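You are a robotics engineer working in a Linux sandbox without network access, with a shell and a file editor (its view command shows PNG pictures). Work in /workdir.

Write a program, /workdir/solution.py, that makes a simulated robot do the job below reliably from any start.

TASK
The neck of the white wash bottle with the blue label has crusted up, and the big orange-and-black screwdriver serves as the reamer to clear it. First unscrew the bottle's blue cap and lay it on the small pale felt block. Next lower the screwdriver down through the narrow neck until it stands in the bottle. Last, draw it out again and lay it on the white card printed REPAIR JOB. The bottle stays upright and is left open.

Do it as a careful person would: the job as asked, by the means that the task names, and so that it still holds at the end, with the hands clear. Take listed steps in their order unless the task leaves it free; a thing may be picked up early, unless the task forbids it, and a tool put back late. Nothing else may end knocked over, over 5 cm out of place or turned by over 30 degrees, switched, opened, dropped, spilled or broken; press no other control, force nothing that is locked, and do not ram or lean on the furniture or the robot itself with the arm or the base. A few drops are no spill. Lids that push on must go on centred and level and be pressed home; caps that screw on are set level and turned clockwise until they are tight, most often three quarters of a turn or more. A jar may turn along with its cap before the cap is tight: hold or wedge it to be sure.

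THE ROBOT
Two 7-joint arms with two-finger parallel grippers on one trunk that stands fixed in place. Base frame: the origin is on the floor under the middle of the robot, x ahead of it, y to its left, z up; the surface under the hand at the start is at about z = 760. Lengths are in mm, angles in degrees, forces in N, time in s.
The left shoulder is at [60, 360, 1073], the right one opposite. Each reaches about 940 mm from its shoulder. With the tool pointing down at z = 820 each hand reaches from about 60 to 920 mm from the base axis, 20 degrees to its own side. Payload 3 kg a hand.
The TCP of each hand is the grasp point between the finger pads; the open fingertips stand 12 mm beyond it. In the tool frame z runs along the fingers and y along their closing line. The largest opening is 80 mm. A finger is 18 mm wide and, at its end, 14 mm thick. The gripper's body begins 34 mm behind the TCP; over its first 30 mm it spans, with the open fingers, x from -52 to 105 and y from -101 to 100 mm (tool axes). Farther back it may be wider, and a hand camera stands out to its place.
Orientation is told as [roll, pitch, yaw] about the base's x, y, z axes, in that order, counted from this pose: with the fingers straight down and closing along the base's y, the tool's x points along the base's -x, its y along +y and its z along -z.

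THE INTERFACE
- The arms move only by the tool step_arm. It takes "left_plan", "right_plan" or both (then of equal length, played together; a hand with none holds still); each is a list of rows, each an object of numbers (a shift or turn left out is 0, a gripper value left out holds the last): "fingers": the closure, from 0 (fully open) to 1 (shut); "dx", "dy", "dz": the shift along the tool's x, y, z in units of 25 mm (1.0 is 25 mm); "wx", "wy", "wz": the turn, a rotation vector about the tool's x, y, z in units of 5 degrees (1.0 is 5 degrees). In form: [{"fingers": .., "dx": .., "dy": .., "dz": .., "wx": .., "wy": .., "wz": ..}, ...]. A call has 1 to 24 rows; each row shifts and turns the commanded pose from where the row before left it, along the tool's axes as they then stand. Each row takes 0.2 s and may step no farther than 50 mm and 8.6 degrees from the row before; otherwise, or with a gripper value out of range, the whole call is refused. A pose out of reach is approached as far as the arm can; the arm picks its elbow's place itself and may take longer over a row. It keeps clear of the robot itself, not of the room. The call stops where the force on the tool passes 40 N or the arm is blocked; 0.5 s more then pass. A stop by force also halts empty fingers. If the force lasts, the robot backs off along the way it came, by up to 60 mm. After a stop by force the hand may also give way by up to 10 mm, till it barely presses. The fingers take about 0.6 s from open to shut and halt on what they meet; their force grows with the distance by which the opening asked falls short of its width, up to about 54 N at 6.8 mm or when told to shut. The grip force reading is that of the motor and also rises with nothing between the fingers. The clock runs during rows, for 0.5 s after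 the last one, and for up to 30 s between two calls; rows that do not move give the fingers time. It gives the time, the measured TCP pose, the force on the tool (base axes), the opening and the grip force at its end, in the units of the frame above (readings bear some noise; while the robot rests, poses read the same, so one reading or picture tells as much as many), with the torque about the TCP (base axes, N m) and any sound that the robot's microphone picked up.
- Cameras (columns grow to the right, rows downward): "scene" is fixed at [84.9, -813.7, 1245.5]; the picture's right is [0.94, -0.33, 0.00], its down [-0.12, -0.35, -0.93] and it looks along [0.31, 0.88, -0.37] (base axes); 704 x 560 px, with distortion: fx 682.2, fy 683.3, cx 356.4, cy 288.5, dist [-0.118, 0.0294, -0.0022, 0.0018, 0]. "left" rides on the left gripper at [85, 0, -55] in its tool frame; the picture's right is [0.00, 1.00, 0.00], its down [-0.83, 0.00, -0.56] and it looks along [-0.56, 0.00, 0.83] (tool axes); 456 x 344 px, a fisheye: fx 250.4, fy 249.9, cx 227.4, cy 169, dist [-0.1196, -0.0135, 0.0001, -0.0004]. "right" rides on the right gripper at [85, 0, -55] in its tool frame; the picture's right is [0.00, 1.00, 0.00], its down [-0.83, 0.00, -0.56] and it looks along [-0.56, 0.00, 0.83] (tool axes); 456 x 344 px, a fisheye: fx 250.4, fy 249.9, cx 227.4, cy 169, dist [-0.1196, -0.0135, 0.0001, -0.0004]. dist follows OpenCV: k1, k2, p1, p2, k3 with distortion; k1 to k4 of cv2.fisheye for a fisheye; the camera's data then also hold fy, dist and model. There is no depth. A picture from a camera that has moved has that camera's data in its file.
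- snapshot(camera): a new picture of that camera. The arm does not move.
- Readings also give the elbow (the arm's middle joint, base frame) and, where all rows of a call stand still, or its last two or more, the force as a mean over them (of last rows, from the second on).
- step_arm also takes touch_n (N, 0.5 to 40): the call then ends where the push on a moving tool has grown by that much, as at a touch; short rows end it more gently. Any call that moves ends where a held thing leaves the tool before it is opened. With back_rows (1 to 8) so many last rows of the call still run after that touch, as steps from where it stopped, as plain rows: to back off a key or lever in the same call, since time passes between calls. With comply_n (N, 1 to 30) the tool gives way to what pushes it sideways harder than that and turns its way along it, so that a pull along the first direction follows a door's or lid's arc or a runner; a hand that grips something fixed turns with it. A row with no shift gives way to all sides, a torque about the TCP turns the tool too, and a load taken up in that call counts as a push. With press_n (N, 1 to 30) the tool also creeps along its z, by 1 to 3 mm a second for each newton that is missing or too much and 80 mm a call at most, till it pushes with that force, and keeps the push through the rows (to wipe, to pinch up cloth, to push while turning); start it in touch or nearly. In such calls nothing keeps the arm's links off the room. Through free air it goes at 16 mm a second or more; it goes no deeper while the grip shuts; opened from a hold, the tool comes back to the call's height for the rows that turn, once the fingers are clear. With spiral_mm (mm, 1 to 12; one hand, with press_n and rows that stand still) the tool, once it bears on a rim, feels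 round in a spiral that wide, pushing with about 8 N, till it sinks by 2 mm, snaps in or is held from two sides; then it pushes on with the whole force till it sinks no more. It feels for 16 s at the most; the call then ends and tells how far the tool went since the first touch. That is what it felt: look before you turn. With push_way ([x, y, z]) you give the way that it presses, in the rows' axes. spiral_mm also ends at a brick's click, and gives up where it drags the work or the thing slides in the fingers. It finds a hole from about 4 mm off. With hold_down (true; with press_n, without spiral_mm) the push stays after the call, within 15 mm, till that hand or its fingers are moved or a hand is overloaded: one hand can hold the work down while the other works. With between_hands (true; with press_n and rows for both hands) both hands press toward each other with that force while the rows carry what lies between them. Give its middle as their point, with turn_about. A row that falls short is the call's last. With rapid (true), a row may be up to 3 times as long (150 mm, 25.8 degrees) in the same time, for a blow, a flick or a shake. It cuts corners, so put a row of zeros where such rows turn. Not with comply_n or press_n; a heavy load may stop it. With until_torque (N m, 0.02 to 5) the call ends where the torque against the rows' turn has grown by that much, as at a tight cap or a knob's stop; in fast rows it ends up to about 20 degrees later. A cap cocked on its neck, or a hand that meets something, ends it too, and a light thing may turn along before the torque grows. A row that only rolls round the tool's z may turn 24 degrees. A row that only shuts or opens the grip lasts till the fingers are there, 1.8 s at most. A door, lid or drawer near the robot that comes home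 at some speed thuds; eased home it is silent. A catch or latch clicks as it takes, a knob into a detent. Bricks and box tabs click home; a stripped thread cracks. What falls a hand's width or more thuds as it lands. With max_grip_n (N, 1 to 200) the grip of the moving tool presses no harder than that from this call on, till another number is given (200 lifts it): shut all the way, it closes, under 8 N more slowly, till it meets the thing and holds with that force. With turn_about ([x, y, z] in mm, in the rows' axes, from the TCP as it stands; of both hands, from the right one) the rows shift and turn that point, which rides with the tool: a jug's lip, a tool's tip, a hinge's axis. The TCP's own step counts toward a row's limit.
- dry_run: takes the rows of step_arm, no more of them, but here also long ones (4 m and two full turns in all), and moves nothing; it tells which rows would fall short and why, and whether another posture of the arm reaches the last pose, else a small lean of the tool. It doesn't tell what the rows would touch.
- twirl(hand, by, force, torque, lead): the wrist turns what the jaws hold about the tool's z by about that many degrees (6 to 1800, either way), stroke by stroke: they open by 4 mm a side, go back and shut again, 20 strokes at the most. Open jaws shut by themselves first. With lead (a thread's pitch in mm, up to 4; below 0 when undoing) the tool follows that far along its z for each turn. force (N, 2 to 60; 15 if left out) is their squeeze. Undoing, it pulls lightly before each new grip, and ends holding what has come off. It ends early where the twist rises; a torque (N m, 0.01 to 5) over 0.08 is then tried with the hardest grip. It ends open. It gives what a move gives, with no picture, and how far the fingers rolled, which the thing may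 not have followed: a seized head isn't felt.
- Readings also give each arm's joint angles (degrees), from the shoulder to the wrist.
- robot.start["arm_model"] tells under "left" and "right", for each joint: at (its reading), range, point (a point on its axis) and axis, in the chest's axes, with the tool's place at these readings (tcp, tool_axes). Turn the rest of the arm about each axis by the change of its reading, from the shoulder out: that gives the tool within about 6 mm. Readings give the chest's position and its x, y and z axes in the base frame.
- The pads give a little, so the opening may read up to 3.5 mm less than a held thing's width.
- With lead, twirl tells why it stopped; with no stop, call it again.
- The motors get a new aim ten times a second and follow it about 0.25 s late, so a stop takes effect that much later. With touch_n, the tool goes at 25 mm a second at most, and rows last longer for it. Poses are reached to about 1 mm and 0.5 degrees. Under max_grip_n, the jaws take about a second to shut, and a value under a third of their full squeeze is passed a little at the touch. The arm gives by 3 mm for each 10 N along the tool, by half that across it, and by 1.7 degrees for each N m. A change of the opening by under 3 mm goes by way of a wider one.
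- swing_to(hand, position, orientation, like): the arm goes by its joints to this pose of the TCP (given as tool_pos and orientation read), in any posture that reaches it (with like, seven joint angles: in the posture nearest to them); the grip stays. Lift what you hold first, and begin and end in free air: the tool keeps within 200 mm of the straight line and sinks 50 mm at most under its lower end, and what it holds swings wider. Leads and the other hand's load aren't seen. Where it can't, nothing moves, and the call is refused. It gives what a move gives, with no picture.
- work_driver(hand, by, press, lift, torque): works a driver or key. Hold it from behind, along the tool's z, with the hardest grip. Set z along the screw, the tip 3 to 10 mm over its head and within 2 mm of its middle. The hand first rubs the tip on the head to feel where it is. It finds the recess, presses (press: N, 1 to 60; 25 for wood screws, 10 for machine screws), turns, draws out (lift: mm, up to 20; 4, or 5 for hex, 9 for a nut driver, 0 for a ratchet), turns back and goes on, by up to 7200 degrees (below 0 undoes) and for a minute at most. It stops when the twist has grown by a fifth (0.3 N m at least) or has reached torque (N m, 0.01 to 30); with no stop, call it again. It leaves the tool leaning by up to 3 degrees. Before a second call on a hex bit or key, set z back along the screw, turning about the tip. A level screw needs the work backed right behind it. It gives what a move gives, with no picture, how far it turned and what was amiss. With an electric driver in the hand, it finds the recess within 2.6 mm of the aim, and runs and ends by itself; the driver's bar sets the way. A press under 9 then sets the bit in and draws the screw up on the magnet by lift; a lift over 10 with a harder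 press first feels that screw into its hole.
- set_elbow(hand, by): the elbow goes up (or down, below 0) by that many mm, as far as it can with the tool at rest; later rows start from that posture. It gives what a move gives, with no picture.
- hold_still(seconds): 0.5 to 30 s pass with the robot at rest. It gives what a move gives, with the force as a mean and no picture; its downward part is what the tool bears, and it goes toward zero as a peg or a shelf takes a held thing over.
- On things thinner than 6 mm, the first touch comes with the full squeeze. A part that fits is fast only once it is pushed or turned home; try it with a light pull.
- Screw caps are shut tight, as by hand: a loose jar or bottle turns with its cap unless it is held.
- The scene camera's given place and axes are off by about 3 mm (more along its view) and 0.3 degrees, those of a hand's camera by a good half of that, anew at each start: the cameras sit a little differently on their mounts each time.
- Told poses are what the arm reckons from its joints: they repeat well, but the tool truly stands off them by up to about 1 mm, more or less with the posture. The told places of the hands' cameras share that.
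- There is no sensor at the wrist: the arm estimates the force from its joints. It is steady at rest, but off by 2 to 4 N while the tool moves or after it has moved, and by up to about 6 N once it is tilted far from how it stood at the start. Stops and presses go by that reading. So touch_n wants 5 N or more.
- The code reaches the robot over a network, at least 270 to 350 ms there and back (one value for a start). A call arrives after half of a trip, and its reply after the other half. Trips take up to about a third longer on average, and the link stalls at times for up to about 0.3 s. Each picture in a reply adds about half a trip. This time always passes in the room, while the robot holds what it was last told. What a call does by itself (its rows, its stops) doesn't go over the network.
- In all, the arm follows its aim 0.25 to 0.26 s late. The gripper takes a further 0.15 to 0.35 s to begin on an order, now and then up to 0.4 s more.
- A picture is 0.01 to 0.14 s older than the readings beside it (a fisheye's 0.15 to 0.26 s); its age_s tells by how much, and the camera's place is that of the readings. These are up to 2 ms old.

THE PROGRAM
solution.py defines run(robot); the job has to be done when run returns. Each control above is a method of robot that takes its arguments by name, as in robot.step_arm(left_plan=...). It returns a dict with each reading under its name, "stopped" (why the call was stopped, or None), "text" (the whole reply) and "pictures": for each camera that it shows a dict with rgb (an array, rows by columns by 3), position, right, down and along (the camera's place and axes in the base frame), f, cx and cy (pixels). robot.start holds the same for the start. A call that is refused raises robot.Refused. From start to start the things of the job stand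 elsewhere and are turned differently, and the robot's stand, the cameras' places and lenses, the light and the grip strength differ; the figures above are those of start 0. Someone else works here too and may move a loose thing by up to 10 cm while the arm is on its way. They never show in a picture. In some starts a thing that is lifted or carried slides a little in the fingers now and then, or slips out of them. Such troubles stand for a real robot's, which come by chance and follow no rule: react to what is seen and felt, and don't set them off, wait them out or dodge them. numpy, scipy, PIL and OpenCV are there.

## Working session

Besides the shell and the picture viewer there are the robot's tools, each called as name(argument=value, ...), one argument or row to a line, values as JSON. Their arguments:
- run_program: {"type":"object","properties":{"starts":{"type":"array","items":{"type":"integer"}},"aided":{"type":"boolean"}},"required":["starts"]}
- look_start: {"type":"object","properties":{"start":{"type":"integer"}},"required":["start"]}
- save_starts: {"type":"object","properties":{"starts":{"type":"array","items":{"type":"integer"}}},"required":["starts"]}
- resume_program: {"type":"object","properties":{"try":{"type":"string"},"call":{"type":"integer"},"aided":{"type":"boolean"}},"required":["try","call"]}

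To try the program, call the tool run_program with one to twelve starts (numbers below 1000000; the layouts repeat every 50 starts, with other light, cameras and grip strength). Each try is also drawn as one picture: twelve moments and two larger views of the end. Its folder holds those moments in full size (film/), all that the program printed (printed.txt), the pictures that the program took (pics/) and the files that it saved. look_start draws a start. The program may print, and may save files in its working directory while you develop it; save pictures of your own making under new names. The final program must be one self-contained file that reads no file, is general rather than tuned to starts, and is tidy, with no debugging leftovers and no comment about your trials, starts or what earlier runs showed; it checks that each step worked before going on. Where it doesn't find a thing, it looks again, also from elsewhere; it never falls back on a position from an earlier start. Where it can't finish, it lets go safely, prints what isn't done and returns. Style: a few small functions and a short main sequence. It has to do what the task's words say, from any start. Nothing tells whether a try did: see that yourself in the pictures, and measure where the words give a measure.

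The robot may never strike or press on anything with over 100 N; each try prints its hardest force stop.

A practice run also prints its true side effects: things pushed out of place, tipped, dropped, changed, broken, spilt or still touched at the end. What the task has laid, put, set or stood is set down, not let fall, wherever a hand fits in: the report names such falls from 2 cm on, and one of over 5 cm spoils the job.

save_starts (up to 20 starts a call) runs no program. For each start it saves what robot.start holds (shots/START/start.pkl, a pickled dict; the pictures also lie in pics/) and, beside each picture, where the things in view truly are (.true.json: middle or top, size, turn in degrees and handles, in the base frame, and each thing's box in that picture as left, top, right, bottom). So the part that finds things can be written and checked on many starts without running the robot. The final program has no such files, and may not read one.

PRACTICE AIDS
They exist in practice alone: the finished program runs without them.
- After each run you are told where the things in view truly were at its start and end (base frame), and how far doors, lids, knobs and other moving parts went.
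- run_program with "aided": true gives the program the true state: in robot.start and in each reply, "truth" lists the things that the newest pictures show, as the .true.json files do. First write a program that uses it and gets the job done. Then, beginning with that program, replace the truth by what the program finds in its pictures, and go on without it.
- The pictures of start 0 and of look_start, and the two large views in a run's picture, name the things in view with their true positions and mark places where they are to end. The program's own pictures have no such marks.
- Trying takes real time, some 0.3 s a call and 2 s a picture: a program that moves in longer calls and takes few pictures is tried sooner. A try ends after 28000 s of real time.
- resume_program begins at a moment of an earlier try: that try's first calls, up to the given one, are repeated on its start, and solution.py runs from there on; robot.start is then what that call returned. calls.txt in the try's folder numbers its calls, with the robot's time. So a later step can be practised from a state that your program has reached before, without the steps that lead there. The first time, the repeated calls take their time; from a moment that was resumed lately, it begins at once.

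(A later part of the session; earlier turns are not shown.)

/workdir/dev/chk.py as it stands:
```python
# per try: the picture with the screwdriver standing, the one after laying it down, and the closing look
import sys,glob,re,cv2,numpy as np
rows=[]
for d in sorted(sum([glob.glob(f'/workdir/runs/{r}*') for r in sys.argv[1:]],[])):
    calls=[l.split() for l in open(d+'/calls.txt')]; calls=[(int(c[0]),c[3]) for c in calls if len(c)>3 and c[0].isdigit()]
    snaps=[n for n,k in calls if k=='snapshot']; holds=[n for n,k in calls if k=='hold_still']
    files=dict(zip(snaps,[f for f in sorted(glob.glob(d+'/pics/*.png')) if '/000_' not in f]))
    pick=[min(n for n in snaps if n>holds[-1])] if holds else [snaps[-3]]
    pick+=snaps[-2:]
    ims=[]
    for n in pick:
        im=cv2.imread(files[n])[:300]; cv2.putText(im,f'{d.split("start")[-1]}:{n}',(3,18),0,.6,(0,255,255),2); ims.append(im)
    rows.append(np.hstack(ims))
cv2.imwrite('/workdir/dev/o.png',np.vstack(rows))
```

View /workdir/dev/o2.png

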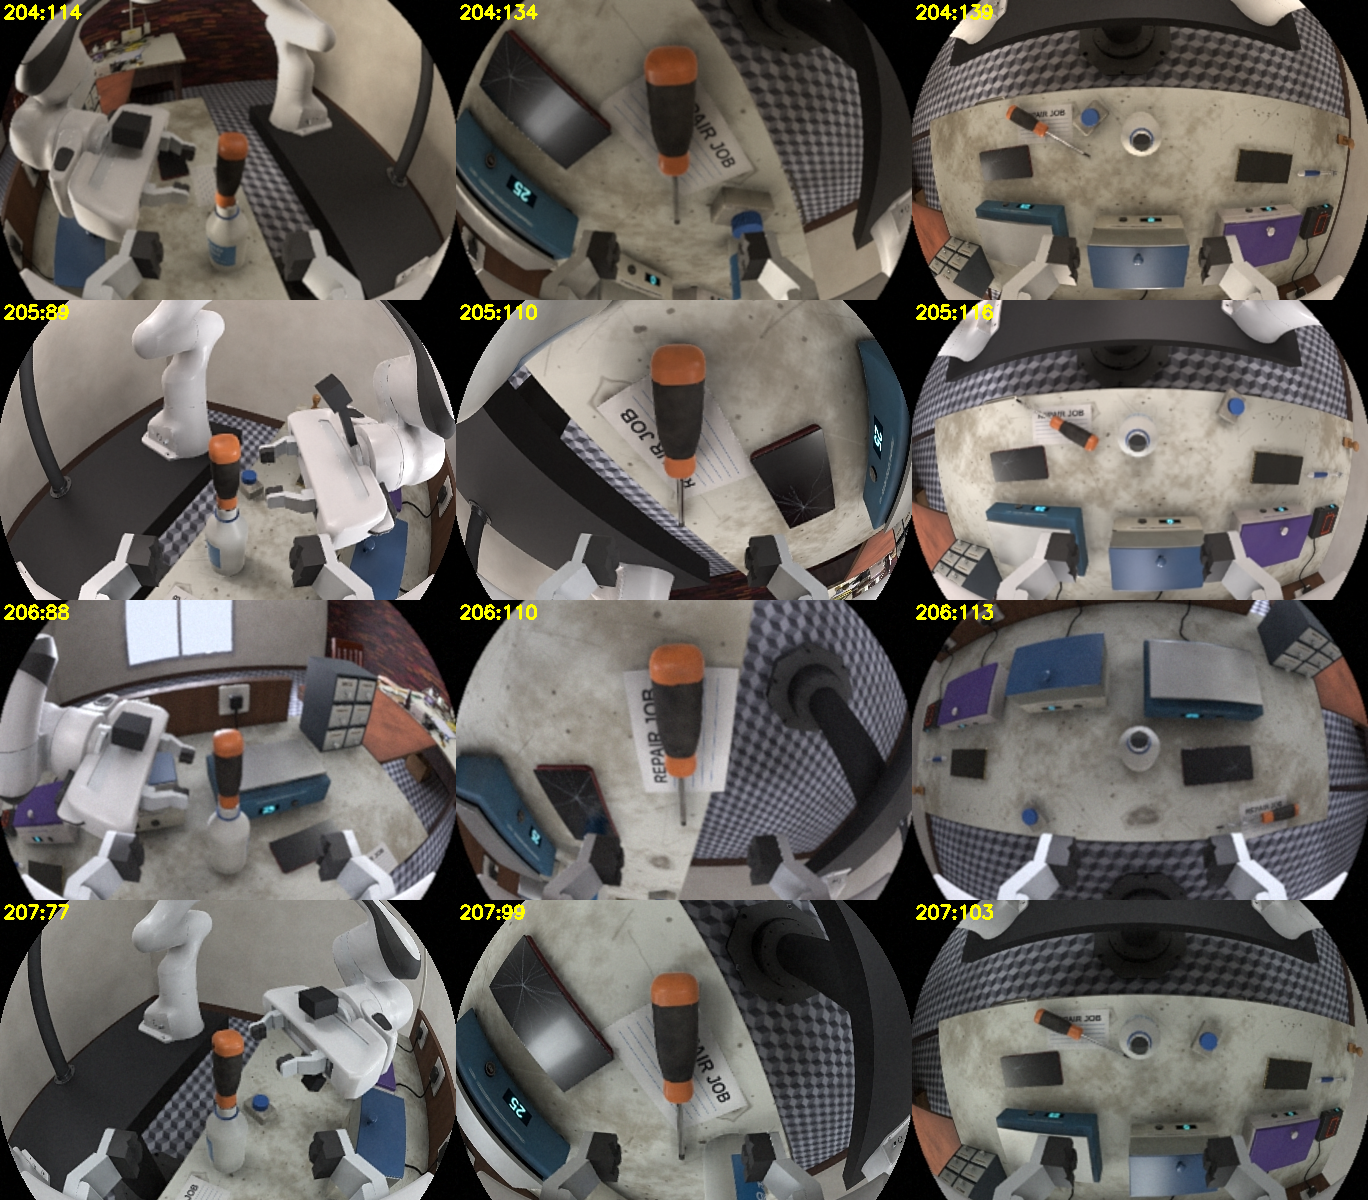

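View /workdir/dev/o3.png

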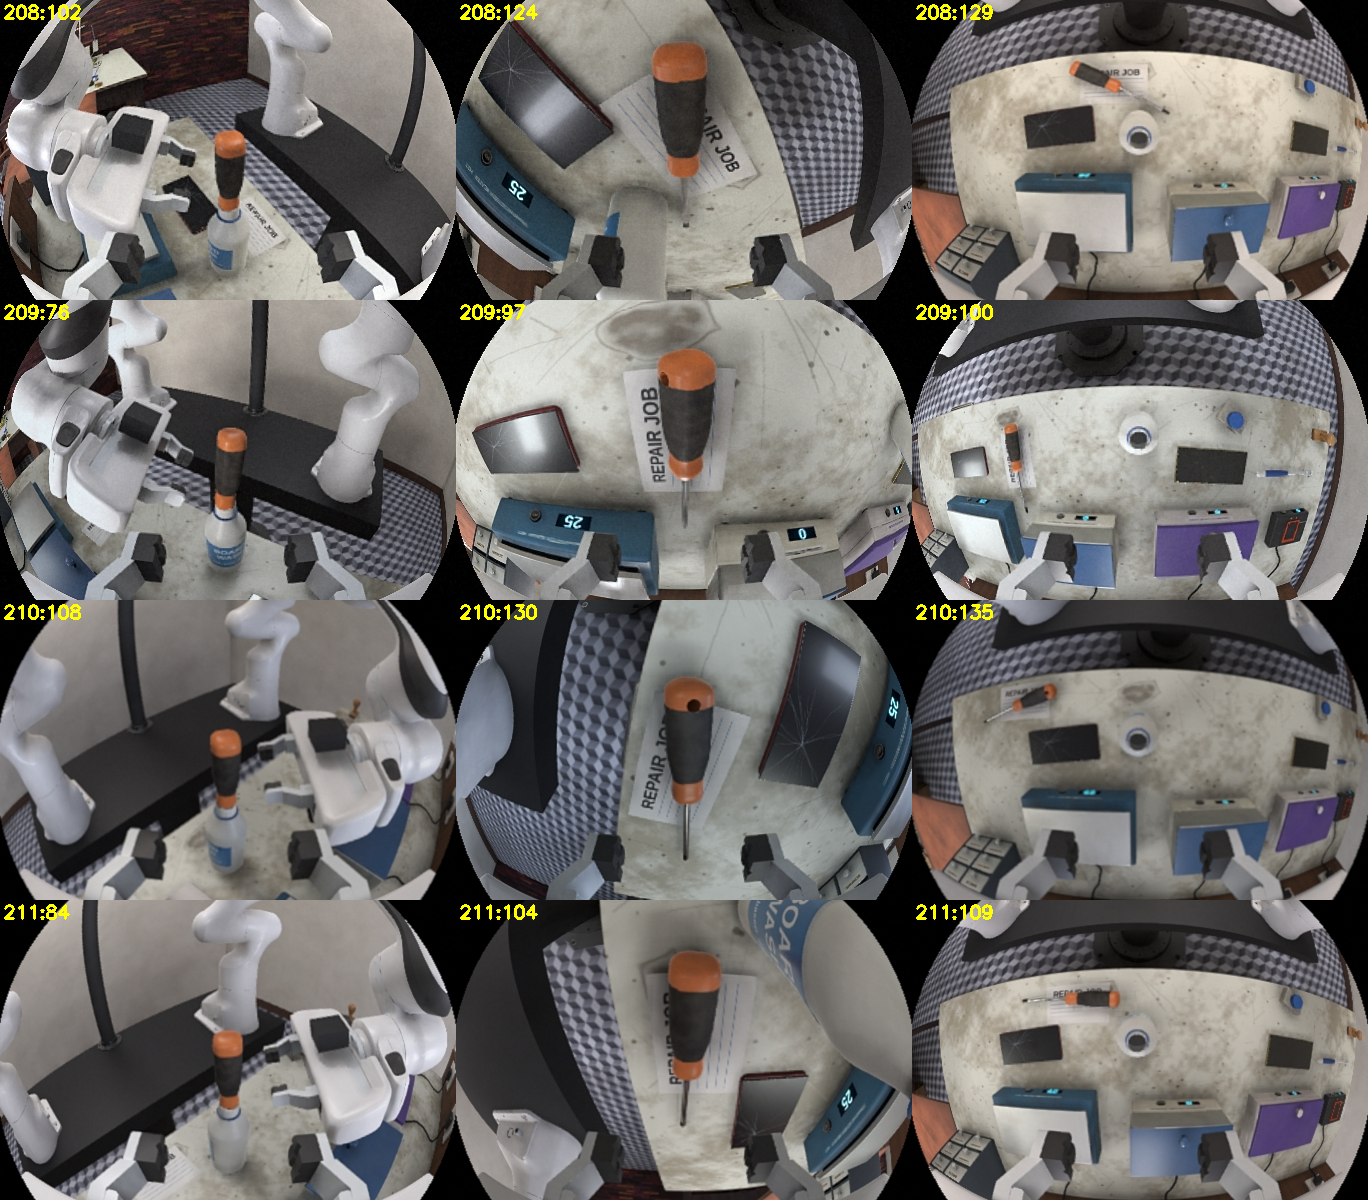

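View /workdir/dev/o4.png

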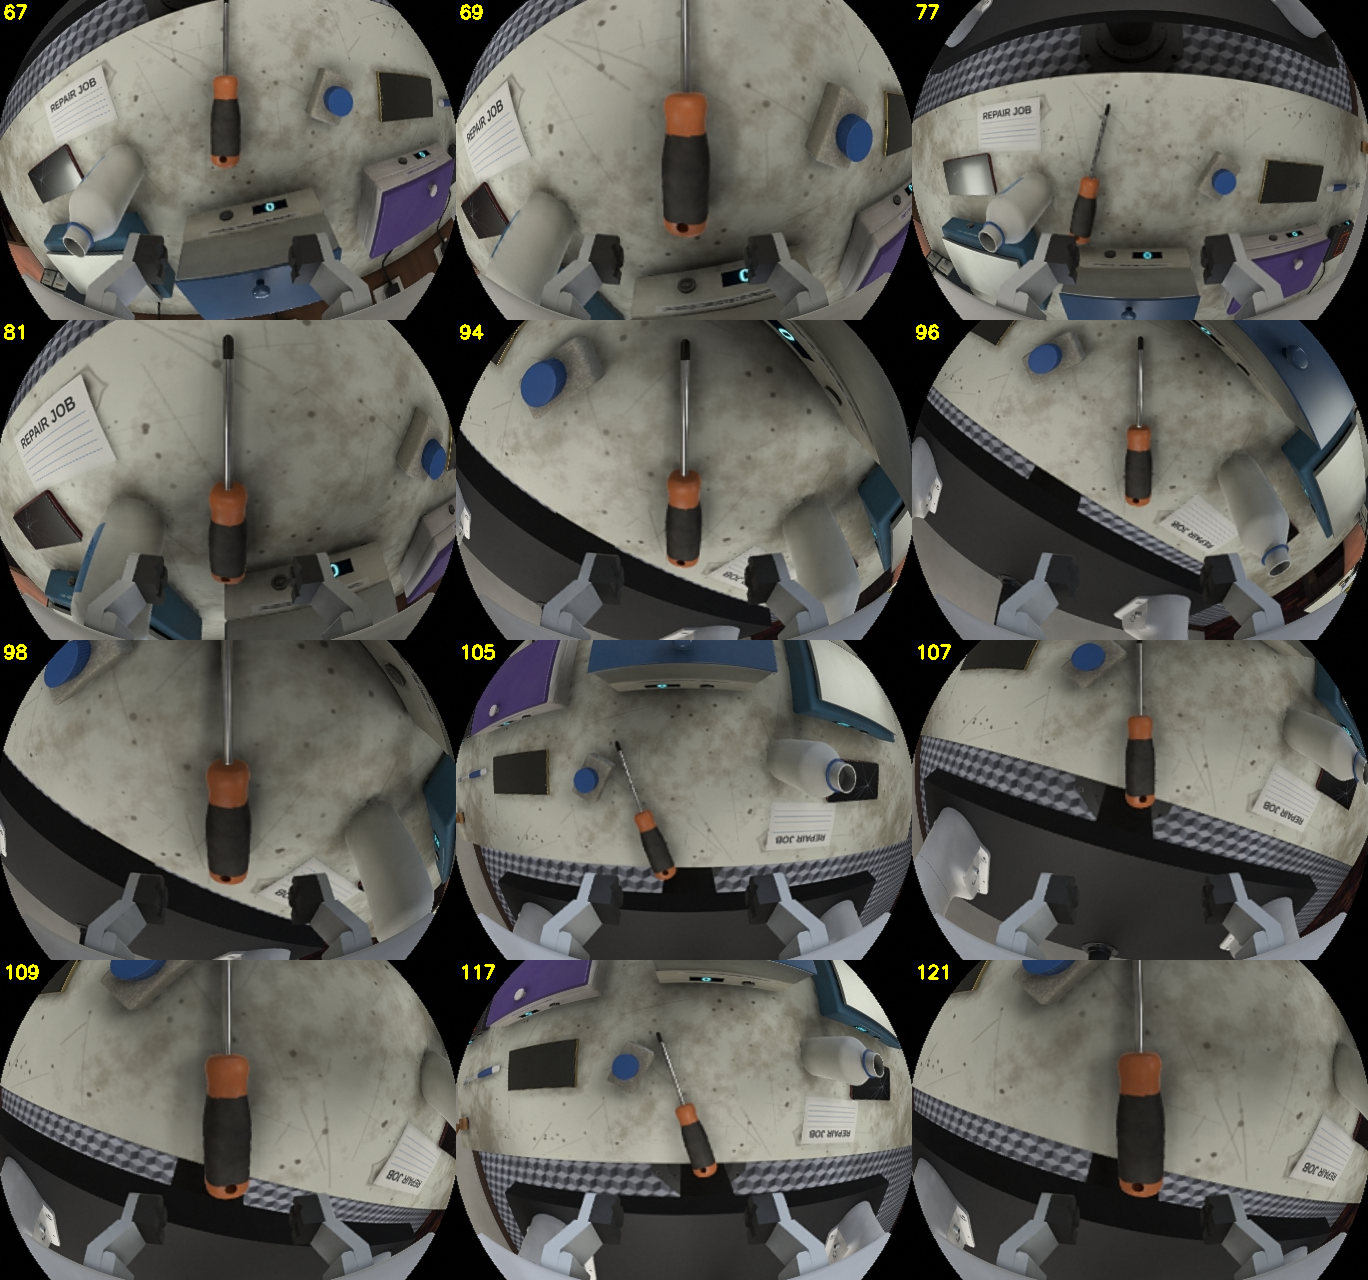

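run_program(
  starts=[212,213,214,215,216,217,218,219,220,221,222,223],
  aided=false,
)

```text
start 212: the program ran to its end; ended at 241 s after 103 calls; force stops 0; side effects: none; picture: runs/042_start212/film.png
truly, at the start (base frame, mm): board wash bottle middle [432.0, -26.0, 839.0], turned 0.0 degrees; felt polishing block middle [384.0, 260.0, 772.0], turned -114.0 degrees; cross screwdriver middle [470.0, 150.0, 775.0], turned 90.0 degrees; wash bottle top [432.0, -26.0, 764.0], turned 0.0 degrees; index card middle [370.0, -178.0, 761.0], turned 92.0 degrees; ultrasonic bath lid middle [629.0, 70.0, 883.0], turned to -0.0 degrees (shut 0.0, open 105.0); curing box lid middle [630.0, 340.0, 836.0], turned to -0.0 degrees (shut 0.0, open 105.0); curing box key middle [566.0, 310.0, 785.0], slid to -0.0 (shut 0.0, open 2.0); white UV curing box middle [630.0, 340.0, 794.0], turned 90.0 degrees; screen heater key middle [554.0, -230.0, 788.0], slid to -0.0 (shut 0.0, open 2.0); steel ultrasonic bath middle [630.0, 70.0, 820.0], turned 90.0 degrees; blue screen heater middle [630.0, -200.0, 800.0], turned 90.0 degrees; clear glass guard middle [475.0, 350.0, 769.0], turned 87.0 degrees; mics drawer middle [777.0, -443.0, 944.0], slid to 0.0 (shut 0.0, open 95.0); blue bottle cap middle [432.0, -26.0, 913.0], turned 0.0 degrees; gold phone middle [475.0, 350.0, 764.0], turned 87.0 degrees
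truly, at the end (base frame, mm): board wash bottle middle [430.0, -27.0, 839.0], turned 7.0 degrees; felt polishing block middle [384.0, 260.0, 772.0], turned -114.0 degrees; cross screwdriver middle [375.0, -196.0, 778.0], turned -88.0 degrees; wash bottle top [430.0, -27.0, 764.0], turned 7.0 degrees; index card middle [370.0, -178.0, 761.0], turned 92.0 degrees; mics drawer middle [777.0, -443.0, 944.0], slid to 0.0 (shut 0.0, open 95.0)
truly, parts that move: ultrasonic bath lid turns from 0 (shut) to 105 (open) degrees: -0 at the start, -0 to -0 on the way, -0 at the end; curing box lid turns from 0 (shut) to 105 (open) degrees: -0 at the start, -0 to -0 on the way, -0 at the end; curing box key slides from 0 (shut) to 2 (open) mm: -0 at the start, -0 to -0 on the way, -0 at the end; screen heater key slides from 0 (shut) to 2 (open) mm: -0 at the start, -0 to -0 on the way, -0 at the end; mics drawer slides from 0 (shut) to 95 (open) mm: 0 at the start, 0 to 0 on the way, 0 at the end; ultrasonic bath key slides from 0 (shut) to 2 (open) mm: -0 at the start, -0 to -0 on the way, -0 at the end; battery charger key slides from 0 (shut) to 2 (open) mm: -0 at the start, -0 to -0 on the way, -0 at the end; cameras drawer slides from 0 (shut) to 95 (open) mm: 0 at the start, 0 to 0 on the way, 0 at the end
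Done.

start 213: the program ran to its end; ended at 250 s after 118 calls; force stops 0; side effects: none; picture: runs/042_start213/film.png
truly, at the start (base frame, mm): board wash bottle middle [436.0, -87.0, 839.0], turned -104.0 degrees; felt polishing block middle [326.0, 261.0, 772.0], turned -27.0 degrees; cross screwdriver middle [357.0, 160.0, 775.0], turned -163.0 degrees; wash bottle top [436.0, -87.0, 764.0], turned -104.0 degrees; index card middle [335.0, -170.0, 761.0], turned 90.0 degrees; ultrasonic bath lid middle [579.0, 20.0, 883.0], turned to -0.0 degrees (shut 0.0, open 105.0); blue bottle cap middle [436.0, -87.0, 913.0], turned -104.0 degrees; screen heater key middle [504.0, -280.0, 788.0], slid to -0.0 (shut 0.0, open 2.0); blue screen heater middle [580.0, -250.0, 800.0], turned 90.0 degrees; cracked screen middle [415.0, -280.0, 768.0], turned 94.0 degrees; red broken phone middle [415.0, -280.0, 763.0], turned 94.0 degrees; curing box lid middle [580.0, 290.0, 836.0], turned to -0.0 degrees (shut 0.0, open 105.0); steel ultrasonic bath middle [580.0, 20.0, 820.0], turned 90.0 degrees; mics drawer middle [727.0, -493.0, 944.0], slid to 0.0 (shut 0.0, open 95.0); ultrasonic bath key middle [526.0, -10.0, 787.0], slid to -0.0 (shut 0.0, open 2.0); curing box key middle [516.0, 260.0, 785.0], slid to -0.0 (shut 0.0, open 2.0)
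truly, at the end (base frame, mm): board wash bottle middle [436.0, -86.0, 839.0], turned -104.0 degrees; felt polishing block middle [326.0, 261.0, 772.0], turned -27.0 degrees; cross screwdriver middle [333.0, -188.0, 778.0], turned -103.0 degrees; wash bottle top [436.0, -86.0, 764.0], turned -104.0 degrees; index card middle [335.0, -170.0, 761.0], turned 90.0 degrees; mics drawer middle [727.0, -493.0, 944.0], slid to 0.0 (shut 0.0, open 95.0); ports drawer middle [727.0, -576.0, 944.0], slid to 0.0 (shut 0.0, open 95.0)
truly, parts that move: ultrasonic bath lid turns from 0 (shut) to 105 (open) degrees: -0 at the start, -0 to -0 on the way, -0 at the end; screen heater key slides from 0 (shut) to 2 (open) mm: -0 at the start, -0 to -0 on the way, -0 at the end; curing box lid turns from 0 (shut) to 105 (open) degrees: -0 at the start, -0 to -0 on the way, -0 at the end; mics drawer slides from 0 (shut) to 95 (open) mm: 0 at the start, 0 to 0 on the way, 0 at the end; ultrasonic bath key slides from 0 (shut) to 2 (open) mm: -0 at the start, -0 to -0 on the way, -0 at the end; curing box key slides from 0 (shut) to 2 (open) mm: -0 at the start, -0 to -0 on the way, -0 at the end; battery charger key slides from 0 (shut) to 2 (open) mm: -0 at the start, -0 to -0 on the way, -0 at the end; ports drawer slides from 0 (shut) to 95 (open) mm: 0 at the start, 0 to 0 on the way, 0 at the end
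Done.

start 214: the program ran to its end; ended at 229 s after 104 calls; force stops 0; side effects: none; picture: runs/042_start214/film.png
truly, at the start (base frame, mm): board wash bottle middle [365.0, 2.0, 839.0], turned 51.0 degrees; felt polishing block middle [367.0, 164.0, 772.0], turned -51.0 degrees; cross screwdriver middle [470.0, 150.0, 775.0], turned 90.0 degrees; wash bottle top [365.0, 2.0, 764.0], turned 51.0 degrees; index card middle [385.0, -120.0, 761.0], turned 90.0 degrees; screen heater key middle [554.0, -230.0, 788.0], slid to -0.0 (shut 0.0, open 2.0); blue bottle cap middle [365.0, 2.0, 913.0], turned 51.0 degrees; blue screen heater middle [630.0, -200.0, 800.0], turned 90.0 degrees; cracked screen middle [465.0, -230.0, 768.0], turned 94.0 degrees; ultrasonic bath lid middle [629.0, 70.0, 883.0], turned to -0.0 degrees (shut 0.0, open 105.0); curing box lid middle [630.0, 340.0, 836.0], turned to -0.0 degrees (shut 0.0, open 105.0); red broken phone middle [465.0, -230.0, 763.0], turned 94.0 degrees; white UV curing box middle [630.0, 340.0, 794.0], turned 90.0 degrees; curing box key middle [566.0, 310.0, 785.0], slid to -0.0 (shut 0.0, open 2.0); white UV curing box plug middle [873.0, 340.0, 860.0], turned -90.0 degrees; steel ultrasonic bath middle [630.0, 70.0, 820.0], turned 90.0 degrees
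truly, at the end (base frame, mm): board wash bottle middle [365.0, 3.0, 839.0], turned 51.0 degrees; felt polishing block middle [367.0, 164.0, 772.0], turned -51.0 degrees; cross screwdriver middle [395.0, -103.0, 775.0], turned 64.0 degrees; wash bottle top [365.0, 3.0, 764.0], turned 51.0 degrees; index card middle [385.0, -120.0, 761.0], turned 90.0 degrees; mics drawer middle [777.0, -443.0, 944.0], slid to 0.0 (shut 0.0, open 95.0)
truly, parts that move: screen heater key slides from 0 (shut) to 2 (open) mm: -0 at the start, -0 to -0 on the way, -0 at the end; ultrasonic bath lid turns from 0 (shut) to 105 (open) degrees: -0 at the start, -0 to -0 on the way, -0 at the end; curing box lid turns from 0 (shut) to 105 (open) degrees: -0 at the start, -0 to -0 on the way, -0 at the end; curing box key slides from 0 (shut) to 2 (open) mm: -0 at the start, -0 to -0 on the way, -0 at the end; ultrasonic bath key slides from 0 (shut) to 2 (open) mm: -0 at the start, -0 to -0 on the way, -0 at the end; battery charger key slides from 0 (shut) to 2 (open) mm: -0 at the start, -0 to -0 on the way, -0 at the end; mics drawer slides from 0 (shut) to 95 (open) mm: 0 at the start, 0 to 0 on the way, 0 at the end; cameras drawer slides from 0 (shut) to 95 (open) mm: 0 at the start, 0 to 0 on the way, 0 at the end
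Done.

start 215: the program ran to its end; ended at 225 s after 104 calls; force stops 0; side effects: none; picture: runs/042_start215/film.png
truly, at the start (base frame, mm): board wash bottle middle [373.0, 63.0, 839.0], turned 107.0 degrees; felt polishing block middle [370.0, 260.0, 772.0], turned 105.0 degrees; cross screwdriver middle [470.0, 200.0, 775.0], turned 90.0 degrees; wash bottle top [373.0, 63.0, 764.0], turned 107.0 degrees; index card middle [439.0, -34.0, 761.0], turned 2.0 degrees; curing box lid middle [630.0, 390.0, 836.0], turned to -0.0 degrees (shut 0.0, open 105.0); clear glass guard middle [475.0, 400.0, 769.0], turned 87.0 degrees; gold phone middle [475.0, 400.0, 764.0], turned 87.0 degrees; blue bottle cap middle [373.0, 63.0, 913.0], turned 107.0 degrees; ultrasonic bath lid middle [629.0, 120.0, 883.0], turned to -0.0 degrees (shut 0.0, open 105.0); blue screen heater middle [630.0, -150.0, 800.0], turned 90.0 degrees; white UV curing box middle [630.0, 390.0, 794.0], turned 90.0 degrees; screen heater key middle [553.0, -180.0, 788.0], slid to -0.0 (shut 0.0, open 2.0); cracked screen middle [465.0, -180.0, 768.0], turned 94.0 degrees; red broken phone middle [465.0, -180.0, 763.0], turned 94.0 degrees; mics drawer middle [777.0, -393.0, 944.0], slid to 0.0 (shut 0.0, open 95.0)
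truly, at the end (base frame, mm): board wash bottle middle [372.0, 63.0, 839.0], turned 107.0 degrees; felt polishing block middle [370.0, 260.0, 772.0], turned 105.0 degrees; cross screwdriver middle [423.0, -44.0, 775.0], turned -156.0 degrees; wash bottle top [372.0, 63.0, 764.0], turned 107.0 degrees; index card middle [439.0, -33.0, 761.0], turned 2.0 degrees; ports drawer middle [777.0, -476.0, 944.0], slid to 0.0 (shut 0.0, open 95.0)
truly, parts that move: curing box lid turns from 0 (shut) to 105 (open) degrees: -0 at the start, -0 to -0 on the way, -0 at the end; ultrasonic bath lid turns from 0 (shut) to 105 (open) degrees: -0 at the start, -0 to -0 on the way, -0 at the end; screen heater key slides from 0 (shut) to 2 (open) mm: -0 at the start, -0 to -0 on the way, -0 at the end; mics drawer slides from 0 (shut) to 95 (open) mm: 0 at the start, 0 to 0 on the way, 0 at the end; ports drawer slides from 0 (shut) to 95 (open) mm: 0 at the start, 0 to 0 on the way, 0 at the end; curing box key slides from 0 (shut) to 2 (open) mm: -0 at the start, -0 to -0 on the way, -0 at the end; ultrasonic bath key slides from 0 (shut) to 2 (open) mm: -0 at the start, -0 to -0 on the way, -0 at the end; cameras drawer slides from 0 (shut) to 95 (open) mm: 0 at the start, 0 to 0 on the way, 0 at the end
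Done.

start 216: the program ran to its end; ended at 300 s after 138 calls; force stops 0; side effects: none; picture: runs/042_start216/film.png
truly, at the start (base frame, mm): board wash bottle middle [309.0, 96.0, 839.0], turned -2.0 degrees; felt polishing block middle [289.0, 333.0, 772.0], turned 71.0 degrees; cross screwdriver middle [370.0, 150.0, 775.0], turned 90.0 degrees; wash bottle top [309.0, 96.0, 764.0], turned -2.0 degrees; index card middle [295.0, -102.0, 761.0], turned 0.0 degrees; curing box lid middle [530.0, 340.0, 836.0], turned to -0.0 degrees (shut 0.0, open 105.0); ultrasonic bath lid middle [529.0, 70.0, 883.0], turned to -0.0 degrees (shut 0.0, open 105.0); white UV curing box middle [530.0, 340.0, 794.0], turned 90.0 degrees; clear glass guard middle [375.0, 350.0, 769.0], turned 87.0 degrees; white UV curing box plug middle [773.0, 340.0, 860.0], turned -90.0 degrees; gold phone middle [375.0, 350.0, 764.0], turned 87.0 degrees; blue bottle cap middle [309.0, 96.0, 913.0], turned -3.0 degrees; blue screen heater middle [530.0, -200.0, 800.0], turned 90.0 degrees; white UV curing box cord middle [694.0, 349.0, 774.0]; steel ultrasonic bath middle [530.0, 70.0, 820.0], turned 90.0 degrees; battery charger key middle [483.0, 550.0, 782.0], slid to -0.0 (shut 0.0, open 2.0)
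truly, at the end (base frame, mm): board wash bottle middle [311.0, 94.0, 839.0], turned 5.0 degrees; felt polishing block middle [289.0, 333.0, 772.0], turned 71.0 degrees; cross screwdriver middle [281.0, -111.0, 775.0], turned -164.0 degrees; wash bottle top [311.0, 94.0, 764.0], turned 5.0 degrees; index card middle [295.0, -102.0, 761.0], turned 0.0 degrees; mics drawer middle [677.0, -444.0, 944.0], slid to 0.0 (shut 0.0, open 95.0); ports drawer middle [677.0, -527.0, 944.0], slid to 0.0 (shut 0.0, open 95.0)
truly, parts that move: curing box lid turns from 0 (shut) to 105 (open) degrees: -0 at the start, -0 to -0 on the way, -0 at the end; ultrasonic bath lid turns from 0 (shut) to 105 (open) degrees: -0 at the start, -0 to -0 on the way, -0 at the end; battery charger key slides from 0 (shut) to 2 (open) mm: -0 at the start, -0 to -0 on the way, -0 at the end; mics drawer slides from 0 (shut) to 95 (open) mm: 0 at the start, 0 to 0 on the way, 0 at the end; ports drawer slides from 0 (shut) to 95 (open) mm: 0 at the start, 0 to 0 on the way, 0 at the end; ultrasonic bath key slides from 0 (shut) to 2 (open) mm: -0 at the start, -0 to -0 on the way, -0 at the end; curing box key slides from 0 (shut) to 2 (open) mm: -0 at the start, -0 to -0 on the way, -0 at the end; screen heater key slides from 0 (shut) to 2 (open) mm: -0 at the start, -0 to -0 on the way, -0 at the end
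While trying to stand the screwdriver in the bottle: the left hand did not get its grip.
Done.

start 217: the program ran to its end; ended at 332 s after 150 calls; force stops 0; side effects: none; picture: runs/042_start217/film.png
truly, at the start (base frame, mm): board wash bottle middle [346.0, -58.0, 839.0], turned 86.0 degrees; felt polishing block middle [339.0, 25.0, 772.0], turned -165.0 degrees; cross screwdriver middle [420.0, 100.0, 775.0], turned 90.0 degrees; wash bottle top [346.0, -58.0, 764.0], turned 86.0 degrees; index card middle [303.0, -200.0, 761.0], turned -99.0 degrees; ultrasonic bath lid middle [579.0, 20.0, 883.0], turned to -0.0 degrees (shut 0.0, open 105.0); mics drawer middle [727.0, -493.0, 944.0], slid to 0.0 (shut 0.0, open 95.0); steel ultrasonic bath middle [580.0, 20.0, 820.0], turned 90.0 degrees; blue bottle cap middle [346.0, -58.0, 913.0], turned 86.0 degrees; curing box lid middle [580.0, 290.0, 836.0], turned to -0.0 degrees (shut 0.0, open 105.0); ultrasonic bath key middle [526.0, -10.0, 787.0], slid to -0.0 (shut 0.0, open 2.0); curing box key middle [516.0, 260.0, 785.0], slid to -0.0 (shut 0.0, open 2.0); ports drawer middle [727.0, -576.0, 944.0], slid to 0.0 (shut 0.0, open 95.0); white UV curing box middle [580.0, 290.0, 794.0], turned 90.0 degrees; cameras drawer middle [727.0, -493.0, 866.0], slid to 0.0 (shut 0.0, open 95.0); grey spares cabinet middle [732.0, -535.0, 880.0], turned 90.0 degrees
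truly, at the end (base frame, mm): board wash bottle middle [346.0, -57.0, 839.0], turned 87.0 degrees; felt polishing block middle [339.0, 25.0, 772.0], turned -165.0 degrees; cross screwdriver middle [304.0, -199.0, 778.0], turned 80.0 degrees; wash bottle top [346.0, -57.0, 764.0], turned 87.0 degrees; index card middle [303.0, -200.0, 761.0], turned -99.0 degrees; mics drawer middle [727.0, -493.0, 944.0], slid to 0.0 (shut 0.0, open 95.0); ports drawer middle [727.0, -576.0, 944.0], slid to 0.0 (shut 0.0, open 95.0)
truly, parts that move: ultrasonic bath lid turns from 0 (shut) to 105 (open) degrees: -0 at the start, -0 to -0 on the way, -0 at the end; mics drawer slides from 0 (shut) to 95 (open) mm: 0 at the start, 0 to 0 on the way, 0 at the end; curing box lid turns from 0 (shut) to 105 (open) degrees: -0 at the start, -0 to -0 on the way, -0 at the end; ultrasonic bath key slides from 0 (shut) to 2 (open) mm: -0 at the start, -0 to -0 on the way, -0 at the end; curing box key slides from 0 (shut) to 2 (open) mm: -0 at the start, -0 to -0 on the way, -0 at the end; ports drawer slides from 0 (shut) to 95 (open) mm: 0 at the start, 0 to 0 on the way, 0 at the end; cameras drawer slides from 0 (shut) to 95 (open) mm: 0 at the start, 0 to 0 on the way, 0 at the end; battery charger key slides from 0 (shut) to 2 (open) mm: -0 at the start, -0 to -0 on the way, -0 at the end
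While trying to unscrew the cap and lay it on the felt block: the arms cannot get past each other.
While trying to unscrew the cap and lay it on the felt block: the arms cannot get past each other.
Done.

start 218: the program ran to its end; ended at 232 s after 108 calls; force stops 0; side effects: none; picture: runs/042_start218/film.png
truly, at the start (base frame, mm): board wash bottle middle [322.0, 165.0, 839.0], turned -65.0 degrees; felt polishing block middle [318.0, 276.0, 772.0], turned -112.0 degrees; cross screwdriver middle [431.0, 90.0, 775.0], turned -78.0 degrees; wash bottle top [322.0, 165.0, 764.0], turned -65.0 degrees; index card middle [321.0, -13.0, 761.0], turned -76.0 degrees; ultrasonic bath lid middle [579.0, 70.0, 883.0], turned to -0.0 degrees (shut 0.0, open 105.0); blue bottle cap middle [322.0, 165.0, 913.0], turned -65.0 degrees; curing box lid middle [580.0, 340.0, 836.0], turned to -0.0 degrees (shut 0.0, open 105.0); toothbrush middle [440.0, 550.0, 768.0], turned 90.0 degrees; steel ultrasonic bath middle [580.0, 70.0, 820.0], turned 90.0 degrees; black battery charger middle [580.0, 580.0, 782.0], turned 90.0 degrees; clear glass guard middle [425.0, 350.0, 769.0], turned 87.0 degrees; white UV curing box middle [580.0, 340.0, 794.0], turned 90.0 degrees; gold phone middle [425.0, 350.0, 764.0], turned 87.0 degrees; blue screen heater middle [580.0, -200.0, 800.0], turned 90.0 degrees; rubber stamp middle [340.0, 660.0, 799.0], turned 90.0 degrees
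truly, at the end (base frame, mm): board wash bottle middle [323.0, 166.0, 839.0], turned -65.0 degrees; felt polishing block middle [318.0, 276.0, 772.0], turned -112.0 degrees; cross screwdriver middle [318.0, 4.0, 777.0], turned 101.0 degrees; wash bottle top [323.0, 166.0, 764.0], turned -65.0 degrees; index card middle [321.0, -13.0, 761.0], turned -76.0 degrees; mics drawer middle [727.0, -443.0, 944.0], slid to 0.0 (shut 0.0, open 95.0); ports drawer middle [727.0, -526.0, 944.0], slid to 0.0 (shut 0.0, open 95.0)
truly, parts that move: ultrasonic bath lid turns from 0 (shut) to 105 (open) degrees: -0 at the start, -0 to -0 on the way, -0 at the end; curing box lid turns from 0 (shut) to 105 (open) degrees: -0 at the start, -0 to -0 on the way, -0 at the end; mics drawer slides from 0 (shut) to 95 (open) mm: 0 at the start, 0 to 0 on the way, 0 at the end; ports drawer slides from 0 (shut) to 95 (open) mm: 0 at the start, 0 to 0 on the way, 0 at the end; curing box key slides from 0 (shut) to 2 (open) mm: -0 at the start, -0 to -0 on the way, -0 at the end; battery charger key slides from 0 (shut) to 2 (open) mm: -0 at the start, -0 to -0 on the way, -0 at the end; screen heater key slides from 0 (shut) to 2 (open) mm: -0 at the start, -0 to -0 on the way, -0 at the end; ultrasonic bath key slides from 0 (shut) to 2 (open) mm: -0 at the start, -0 to -0 on the way, -0 at the end
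Done.

start 219: the program ran to its end; ended at 240 s after 111 calls; force stops 0; side effects: none; picture: runs/042_start219/film.png
truly, at the start (base frame, mm): board wash bottle middle [412.0, 22.0, 839.0], turned -22.0 degrees; felt polishing block middle [317.0, 187.0, 772.0], turned 28.0 degrees; cross screwdriver middle [369.0, 106.0, 775.0], turned 2.0 degrees; wash bottle top [412.0, 22.0, 764.0], turned -22.0 degrees; index card middle [300.0, -134.0, 761.0], turned -88.0 degrees; blue screen heater plug middle [823.0, -200.0, 860.0], turned -90.0 degrees; mics drawer middle [727.0, -443.0, 944.0], slid to 0.0 (shut 0.0, open 95.0); blue screen heater middle [580.0, -200.0, 800.0], turned 90.0 degrees; ultrasonic bath lid middle [579.0, 70.0, 883.0], turned to -0.0 degrees (shut 0.0, open 105.0); blue screen heater cord middle [749.0, -191.0, 775.0]; blue bottle cap middle [412.0, 22.0, 913.0], turned -22.0 degrees; cameras drawer middle [727.0, -443.0, 866.0], slid to 0.0 (shut 0.0, open 95.0); screen heater key middle [504.0, -230.0, 788.0], slid to -0.0 (shut 0.0, open 2.0); grey spares cabinet middle [732.0, -485.0, 880.0], turned 90.0 degrees; ports drawer middle [727.0, -526.0, 944.0], slid to 0.0 (shut 0.0, open 95.0); curing box lid middle [580.0, 340.0, 836.0], turned to -0.0 degrees (shut 0.0, open 105.0)
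truly, at the end (base frame, mm): board wash bottle middle [415.0, 22.0, 839.0], turned -16.0 degrees; felt polishing block middle [317.0, 187.0, 772.0], turned 28.0 degrees; cross screwdriver middle [297.0, -152.0, 774.0], turned -92.0 degrees; wash bottle top [415.0, 22.0, 764.0], turned -16.0 degrees; index card middle [300.0, -134.0, 761.0], turned -88.0 degrees; mics drawer middle [727.0, -443.0, 944.0], slid to 0.0 (shut 0.0, open 95.0); ports drawer middle [727.0, -526.0, 944.0], slid to 0.0 (shut 0.0, open 95.0)
truly, parts that move: mics drawer slides from 0 (shut) to 95 (open) mm: 0 at the start, 0 to 0 on the way, 0 at the end; ultrasonic bath lid turns from 0 (shut) to 105 (open) degrees: -0 at the start, -0 to -0 on the way, -0 at the end; cameras drawer slides from 0 (shut) to 95 (open) mm: 0 at the start, 0 to 0 on the way, 0 at the end; screen heater key slides from 0 (shut) to 2 (open) mm: -0 at the start, -0 to -0 on the way, -0 at the end; ports drawer slides from 0 (shut) to 95 (open) mm: 0 at the start, 0 to 0 on the way, 0 at the end; curing box lid turns from 0 (shut) to 105 (open) degrees: -0 at the start, -0 to -0 on the way, -0 at the end; curing box key slides from 0 (shut) to 2 (open) mm: -0 at the start, -0 to -0 on the way, -0 at the end; ultrasonic bath key slides from 0 (shut) to 2 (open) mm: -0 at the start, -0 to -0 on the way, -0 at the end
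Done.

start 220: the program ran to its end; ended at 243 s after 105 calls; force stops 0; side effects: none; picture: runs/042_start220/film.png
truly, at the start (base frame, mm): board wash bottle middle [376.0, 23.0, 839.0], turned -139.0 degrees; felt polishing block middle [275.0, 56.0, 772.0], turned 142.0 degrees; cross screwdriver middle [360.0, 139.0, 775.0], turned 8.0 degrees; wash bottle top [376.0, 23.0, 764.0], turned -139.0 degrees; index card middle [285.0, -70.0, 761.0], turned 90.0 degrees; mics drawer middle [677.0, -393.0, 944.0], slid to 0.0 (shut 0.0, open 95.0); blue screen heater plug middle [773.0, -150.0, 860.0], turned -90.0 degrees; blue screen heater middle [530.0, -150.0, 800.0], turned 90.0 degrees; curing box lid middle [530.0, 390.0, 836.0], turned to -0.0 degrees (shut 0.0, open 105.0); blue bottle cap middle [376.0, 23.0, 913.0], turned -139.0 degrees; ultrasonic bath lid middle [529.0, 120.0, 883.0], turned to -0.0 degrees (shut 0.0, open 105.0); screen heater key middle [453.0, -180.0, 788.0], slid to -0.0 (shut 0.0, open 2.0); cameras drawer middle [677.0, -393.0, 866.0], slid to 0.0 (shut 0.0, open 95.0); blue screen heater cord middle [699.0, -141.0, 775.0]; white UV curing box plug middle [773.0, 390.0, 860.0], turned -90.0 degrees; white UV curing box middle [530.0, 390.0, 794.0], turned 90.0 degrees
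truly, at the end (base frame, mm): board wash bottle middle [376.0, 22.0, 839.0], turned -140.0 degrees; felt polishing block middle [275.0, 56.0, 772.0], turned 142.0 degrees; cross screwdriver middle [274.0, -87.0, 774.0], turned -107.0 degrees; wash bottle top [376.0, 22.0, 764.0], turned -140.0 degrees; index card middle [285.0, -70.0, 761.0], turned 90.0 degrees; ports drawer middle [677.0, -476.0, 944.0], slid to 0.0 (shut 0.0, open 95.0); mics drawer middle [677.0, -393.0, 944.0], slid to 0.0 (shut 0.0, open 95.0)
truly, parts that move: mics drawer slides from 0 (shut) to 95 (open) mm: 0 at the start, 0 to 0 on the way, 0 at the end; curing box lid turns from 0 (shut) to 105 (open) degrees: -0 at the start, -0 to -0 on the way, -0 at the end; ultrasonic bath lid turns from 0 (shut) to 105 (open) degrees: -0 at the start, -0 to -0 on the way, -0 at the end; screen heater key slides from 0 (shut) to 2 (open) mm: -0 at the start, -0 to -0 on the way, -0 at the end; cameras drawer slides from 0 (shut) to 95 (open) mm: 0 at the start, 0 to 0 on the way, 0 at the end; ports drawer slides from 0 (shut) to 95 (open) mm: 0 at the start, 0 to 0 on the way, 0 at the end; ultrasonic bath key slides from 0 (shut) to 2 (open) mm: -0 at the start, -0 to -0 on the way, -0 at the end; curing box key slides from 0 (shut) to 2 (open) mm: -0 at the start, -0 to -0 on the way, -0 at the end
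Done.

start 221: the program ran to its end; ended at 230 s after 103 calls; force stops 0; side effects: none; picture: runs/042_start221/film.png
truly, at the start (base frame, mm): board wash bottle middle [421.0, -8.0, 839.0], turned 146.0 degrees; felt polishing block middle [403.0, 139.0, 772.0], turned 108.0 degrees; cross screwdriver middle [470.0, 150.0, 775.0], turned 90.0 degrees; wash bottle top [421.0, -8.0, 764.0], turned 146.0 degrees; index card middle [385.0, -120.0, 761.0], turned 90.0 degrees; blue bottle cap middle [421.0, -8.0, 913.0], turned 146.0 degrees; blue screen heater middle [630.0, -200.0, 800.0], turned 90.0 degrees; screen heater key middle [553.0, -230.0, 788.0], slid to -0.0 (shut 0.0, open 2.0); ultrasonic bath lid middle [629.0, 70.0, 883.0], turned to -0.0 degrees (shut 0.0, open 105.0); cracked screen middle [465.0, -230.0, 768.0], turned 94.0 degrees; curing box lid middle [630.0, 340.0, 836.0], turned to -0.0 degrees (shut 0.0, open 105.0); red broken phone middle [465.0, -230.0, 763.0], turned 94.0 degrees; curing box key middle [566.0, 310.0, 785.0], slid to -0.0 (shut 0.0, open 2.0); mics drawer middle [777.0, -444.0, 944.0], slid to 0.0 (shut 0.0, open 95.0); white UV curing box middle [630.0, 340.0, 794.0], turned 90.0 degrees; clear glass guard middle [475.0, 350.0, 769.0], turned 87.0 degrees
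truly, at the end (base frame, mm): board wash bottle middle [421.0, -8.0, 839.0], turned 146.0 degrees; felt polishing block middle [403.0, 139.0, 772.0], turned 108.0 degrees; cross screwdriver middle [398.0, -105.0, 775.0], turned 51.0 degrees; wash bottle top [421.0, -8.0, 764.0], turned 146.0 degrees; index card middle [385.0, -120.0, 761.0], turned 90.0 degrees; mics drawer middle [777.0, -444.0, 944.0], slid to 0.0 (shut 0.0, open 95.0)
truly, parts that move: screen heater key slides from 0 (shut) to 2 (open) mm: -0 at the start, -0 to -0 on the way, -0 at the end; ultrasonic bath lid turns from 0 (shut) to 105 (open) degrees: -0 at the start, -0 to -0 on the way, -0 at the end; curing box lid turns from 0 (shut) to 105 (open) degrees: -0 at the start, -0 to -0 on the way, -0 at the end; curing box key slides from 0 (shut) to 2 (open) mm: -0 at the start, -0 to -0 on the way, -0 at the end; mics drawer slides from 0 (shut) to 95 (open) mm: 0 at the start, 0 to 0 on the way, 0 at the end; ultrasonic bath key slides from 0 (shut) to 2 (open) mm: -0 at the start, -0 to -0 on the way, -0 at the end; battery charger key slides from 0 (shut) to 2 (open) mm: -0 at the start, -0 to -0 on the way, -0 at the end; cameras drawer slides from 0 (shut) to 95 (open) mm: 0 at the start, 0 to 0 on the way, 0 at the end
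Done.

start 222: the program ran to its end; ended at 255 s after 110 calls; force stops 0; side effects: none; picture: runs/042_start222/film.png
truly, at the start (base frame, mm): board wash bottle middle [467.0, -89.0, 839.0], turned 78.0 degrees; felt polishing block middle [379.0, 58.0, 772.0], turned -48.0 degrees; cross screwdriver middle [470.0, 100.0, 775.0], turned 90.0 degrees; wash bottle top [467.0, -89.0, 764.0], turned 78.0 degrees; index card middle [385.0, -170.0, 761.0], turned 90.0 degrees; ultrasonic bath lid middle [629.0, 20.0, 883.0], turned to -0.0 degrees (shut 0.0, open 105.0); screen heater key middle [553.0, -280.0, 788.0], slid to -0.0 (shut 0.0, open 2.0); blue screen heater middle [630.0, -250.0, 800.0], turned 90.0 degrees; blue bottle cap middle [467.0, -89.0, 913.0], turned 78.0 degrees; mics drawer middle [777.0, -494.0, 944.0], slid to 0.0 (shut 0.0, open 95.0); cracked screen middle [465.0, -280.0, 768.0], turned 94.0 degrees; red broken phone middle [465.0, -280.0, 763.0], turned 94.0 degrees; steel ultrasonic bath middle [630.0, 20.0, 820.0], turned 90.0 degrees; curing box lid middle [630.0, 290.0, 836.0], turned to -0.0 degrees (shut 0.0, open 105.0); cameras drawer middle [777.0, -494.0, 866.0], slid to 0.0 (shut 0.0, open 95.0); ultrasonic bath key middle [576.0, -10.0, 787.0], slid to -0.0 (shut 0.0, open 2.0)
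truly, at the end (base frame, mm): board wash bottle middle [467.0, -88.0, 839.0], turned 78.0 degrees; felt polishing block middle [379.0, 58.0, 772.0], turned -48.0 degrees; cross screwdriver middle [386.0, -185.0, 778.0], turned -103.0 degrees; wash bottle top [467.0, -88.0, 764.0], turned 78.0 degrees; index card middle [385.0, -170.0, 761.0], turned 90.0 degrees; mics drawer middle [777.0, -494.0, 944.0], slid to 0.0 (shut 0.0, open 95.0)
truly, parts that move: ultrasonic bath lid turns from 0 (shut) to 105 (open) degrees: -0 at the start, -0 to -0 on the way, -0 at the end; screen heater key slides from 0 (shut) to 2 (open) mm: -0 at the start, -0 to -0 on the way, -0 at the end; mics drawer slides from 0 (shut) to 95 (open) mm: 0 at the start, 0 to 0 on the way, 0 at the end; curing box lid turns from 0 (shut) to 105 (open) degrees: -0 at the start, -0 to -0 on the way, -0 at the end; cameras drawer slides from 0 (shut) to 95 (open) mm: 0 at the start, 0 to 0 on the way, 0 at the end; ultrasonic bath key slides from 0 (shut) to 2 (open) mm: -0 at the start, -0 to -0 on the way, -0 at the end; curing box key slides from 0 (shut) to 2 (open) mm: -0 at the start, -0 to -0 on the way, -0 at the end; top bench drawer slides from 0 (shut) to 360 (open) mm: 0 at the start, 0 to 0 on the way, 0 at the end
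Done.

start 223: the program ran to its end; ended at 247 s after 104 calls; force stops 0; side effects: none; picture: runs/042_start223/film.png
truly, at the start (base frame, mm): board wash bottle middle [415.0, -5.0, 839.0], turned -34.0 degrees; felt polishing block middle [380.0, 259.0, 772.0], turned 70.0 degrees; cross screwdriver middle [393.0, 81.0, 775.0], turned 8.0 degrees; wash bottle top [415.0, -5.0, 764.0], turned -34.0 degrees; index card middle [385.0, -120.0, 761.0], turned 90.0 degrees; screen heater key middle [554.0, -230.0, 788.0], slid to -0.0 (shut 0.0, open 2.0); blue screen heater middle [630.0, -200.0, 800.0], turned 90.0 degrees; cracked screen middle [465.0, -230.0, 768.0], turned 94.0 degrees; red broken phone middle [465.0, -230.0, 763.0], turned 94.0 degrees; ultrasonic bath lid middle [629.0, 70.0, 883.0], turned to -0.0 degrees (shut 0.0, open 105.0); curing box lid middle [630.0, 340.0, 836.0], turned to -0.0 degrees (shut 0.0, open 105.0); blue bottle cap middle [415.0, -5.0, 913.0], turned -34.0 degrees; mics drawer middle [777.0, -443.0, 944.0], slid to 0.0 (shut 0.0, open 95.0); white UV curing box middle [630.0, 340.0, 794.0], turned 90.0 degrees; curing box key middle [566.0, 310.0, 785.0], slid to -0.0 (shut 0.0, open 2.0); cameras drawer middle [777.0, -443.0, 866.0], slid to 0.0 (shut 0.0, open 95.0)
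truly, at the end (base frame, mm): board wash bottle middle [415.0, -6.0, 839.0], turned -35.0 degrees; felt polishing block middle [380.0, 259.0, 772.0], turned 70.0 degrees; cross screwdriver middle [401.0, -104.0, 777.0], turned 42.0 degrees; wash bottle top [415.0, -6.0, 764.0], turned -35.0 degrees; index card middle [385.0, -120.0, 761.0], turned 90.0 degrees
truly, parts that move: screen heater key slides from 0 (shut) to 2 (open) mm: -0 at the start, -0 to -0 on the way, -0 at the end; ultrasonic bath lid turns from 0 (shut) to 105 (open) degrees: -0 at the start, -0 to -0 on the way, -0 at the end; curing box lid turns from 0 (shut) to 105 (open) degrees: -0 at the start, -0 to -0 on the way, -0 at the end; mics drawer slides from 0 (shut) to 95 (open) mm: 0 at the start, 0 to 0 on the way, 0 at the end; curing box key slides from 0 (shut) to 2 (open) mm: -0 at the start, -0 to -0 on the way, -0 at the end; cameras drawer slides from 0 (shut) to 95 (open) mm: 0 at the start, 0 to 0 on the way, 0 at the end; ultrasonic bath key slides from 0 (shut) to 2 (open) mm: -0 at the start, -0 to -0 on the way, -0 at the end; battery charger key slides from 0 (shut) to 2 (open) mm: -0 at the start, -0 to -0 on the way, -0 at the end
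Done.
```

```bash
cd /workdir && python dev/chk.py 042_start212 042_start213 042_start214 042_start215 && cp dev/o.png dev/o1.png && python dev/chk.py 042_start216 042_start217 042_start218 042_start219 && cp dev/o.png dev/o2.png && python dev/chk.py 042_start220 042_start221 042_start222 042_start223 && cp dev/o.png dev/o3.png
```

```text
(no output)
```

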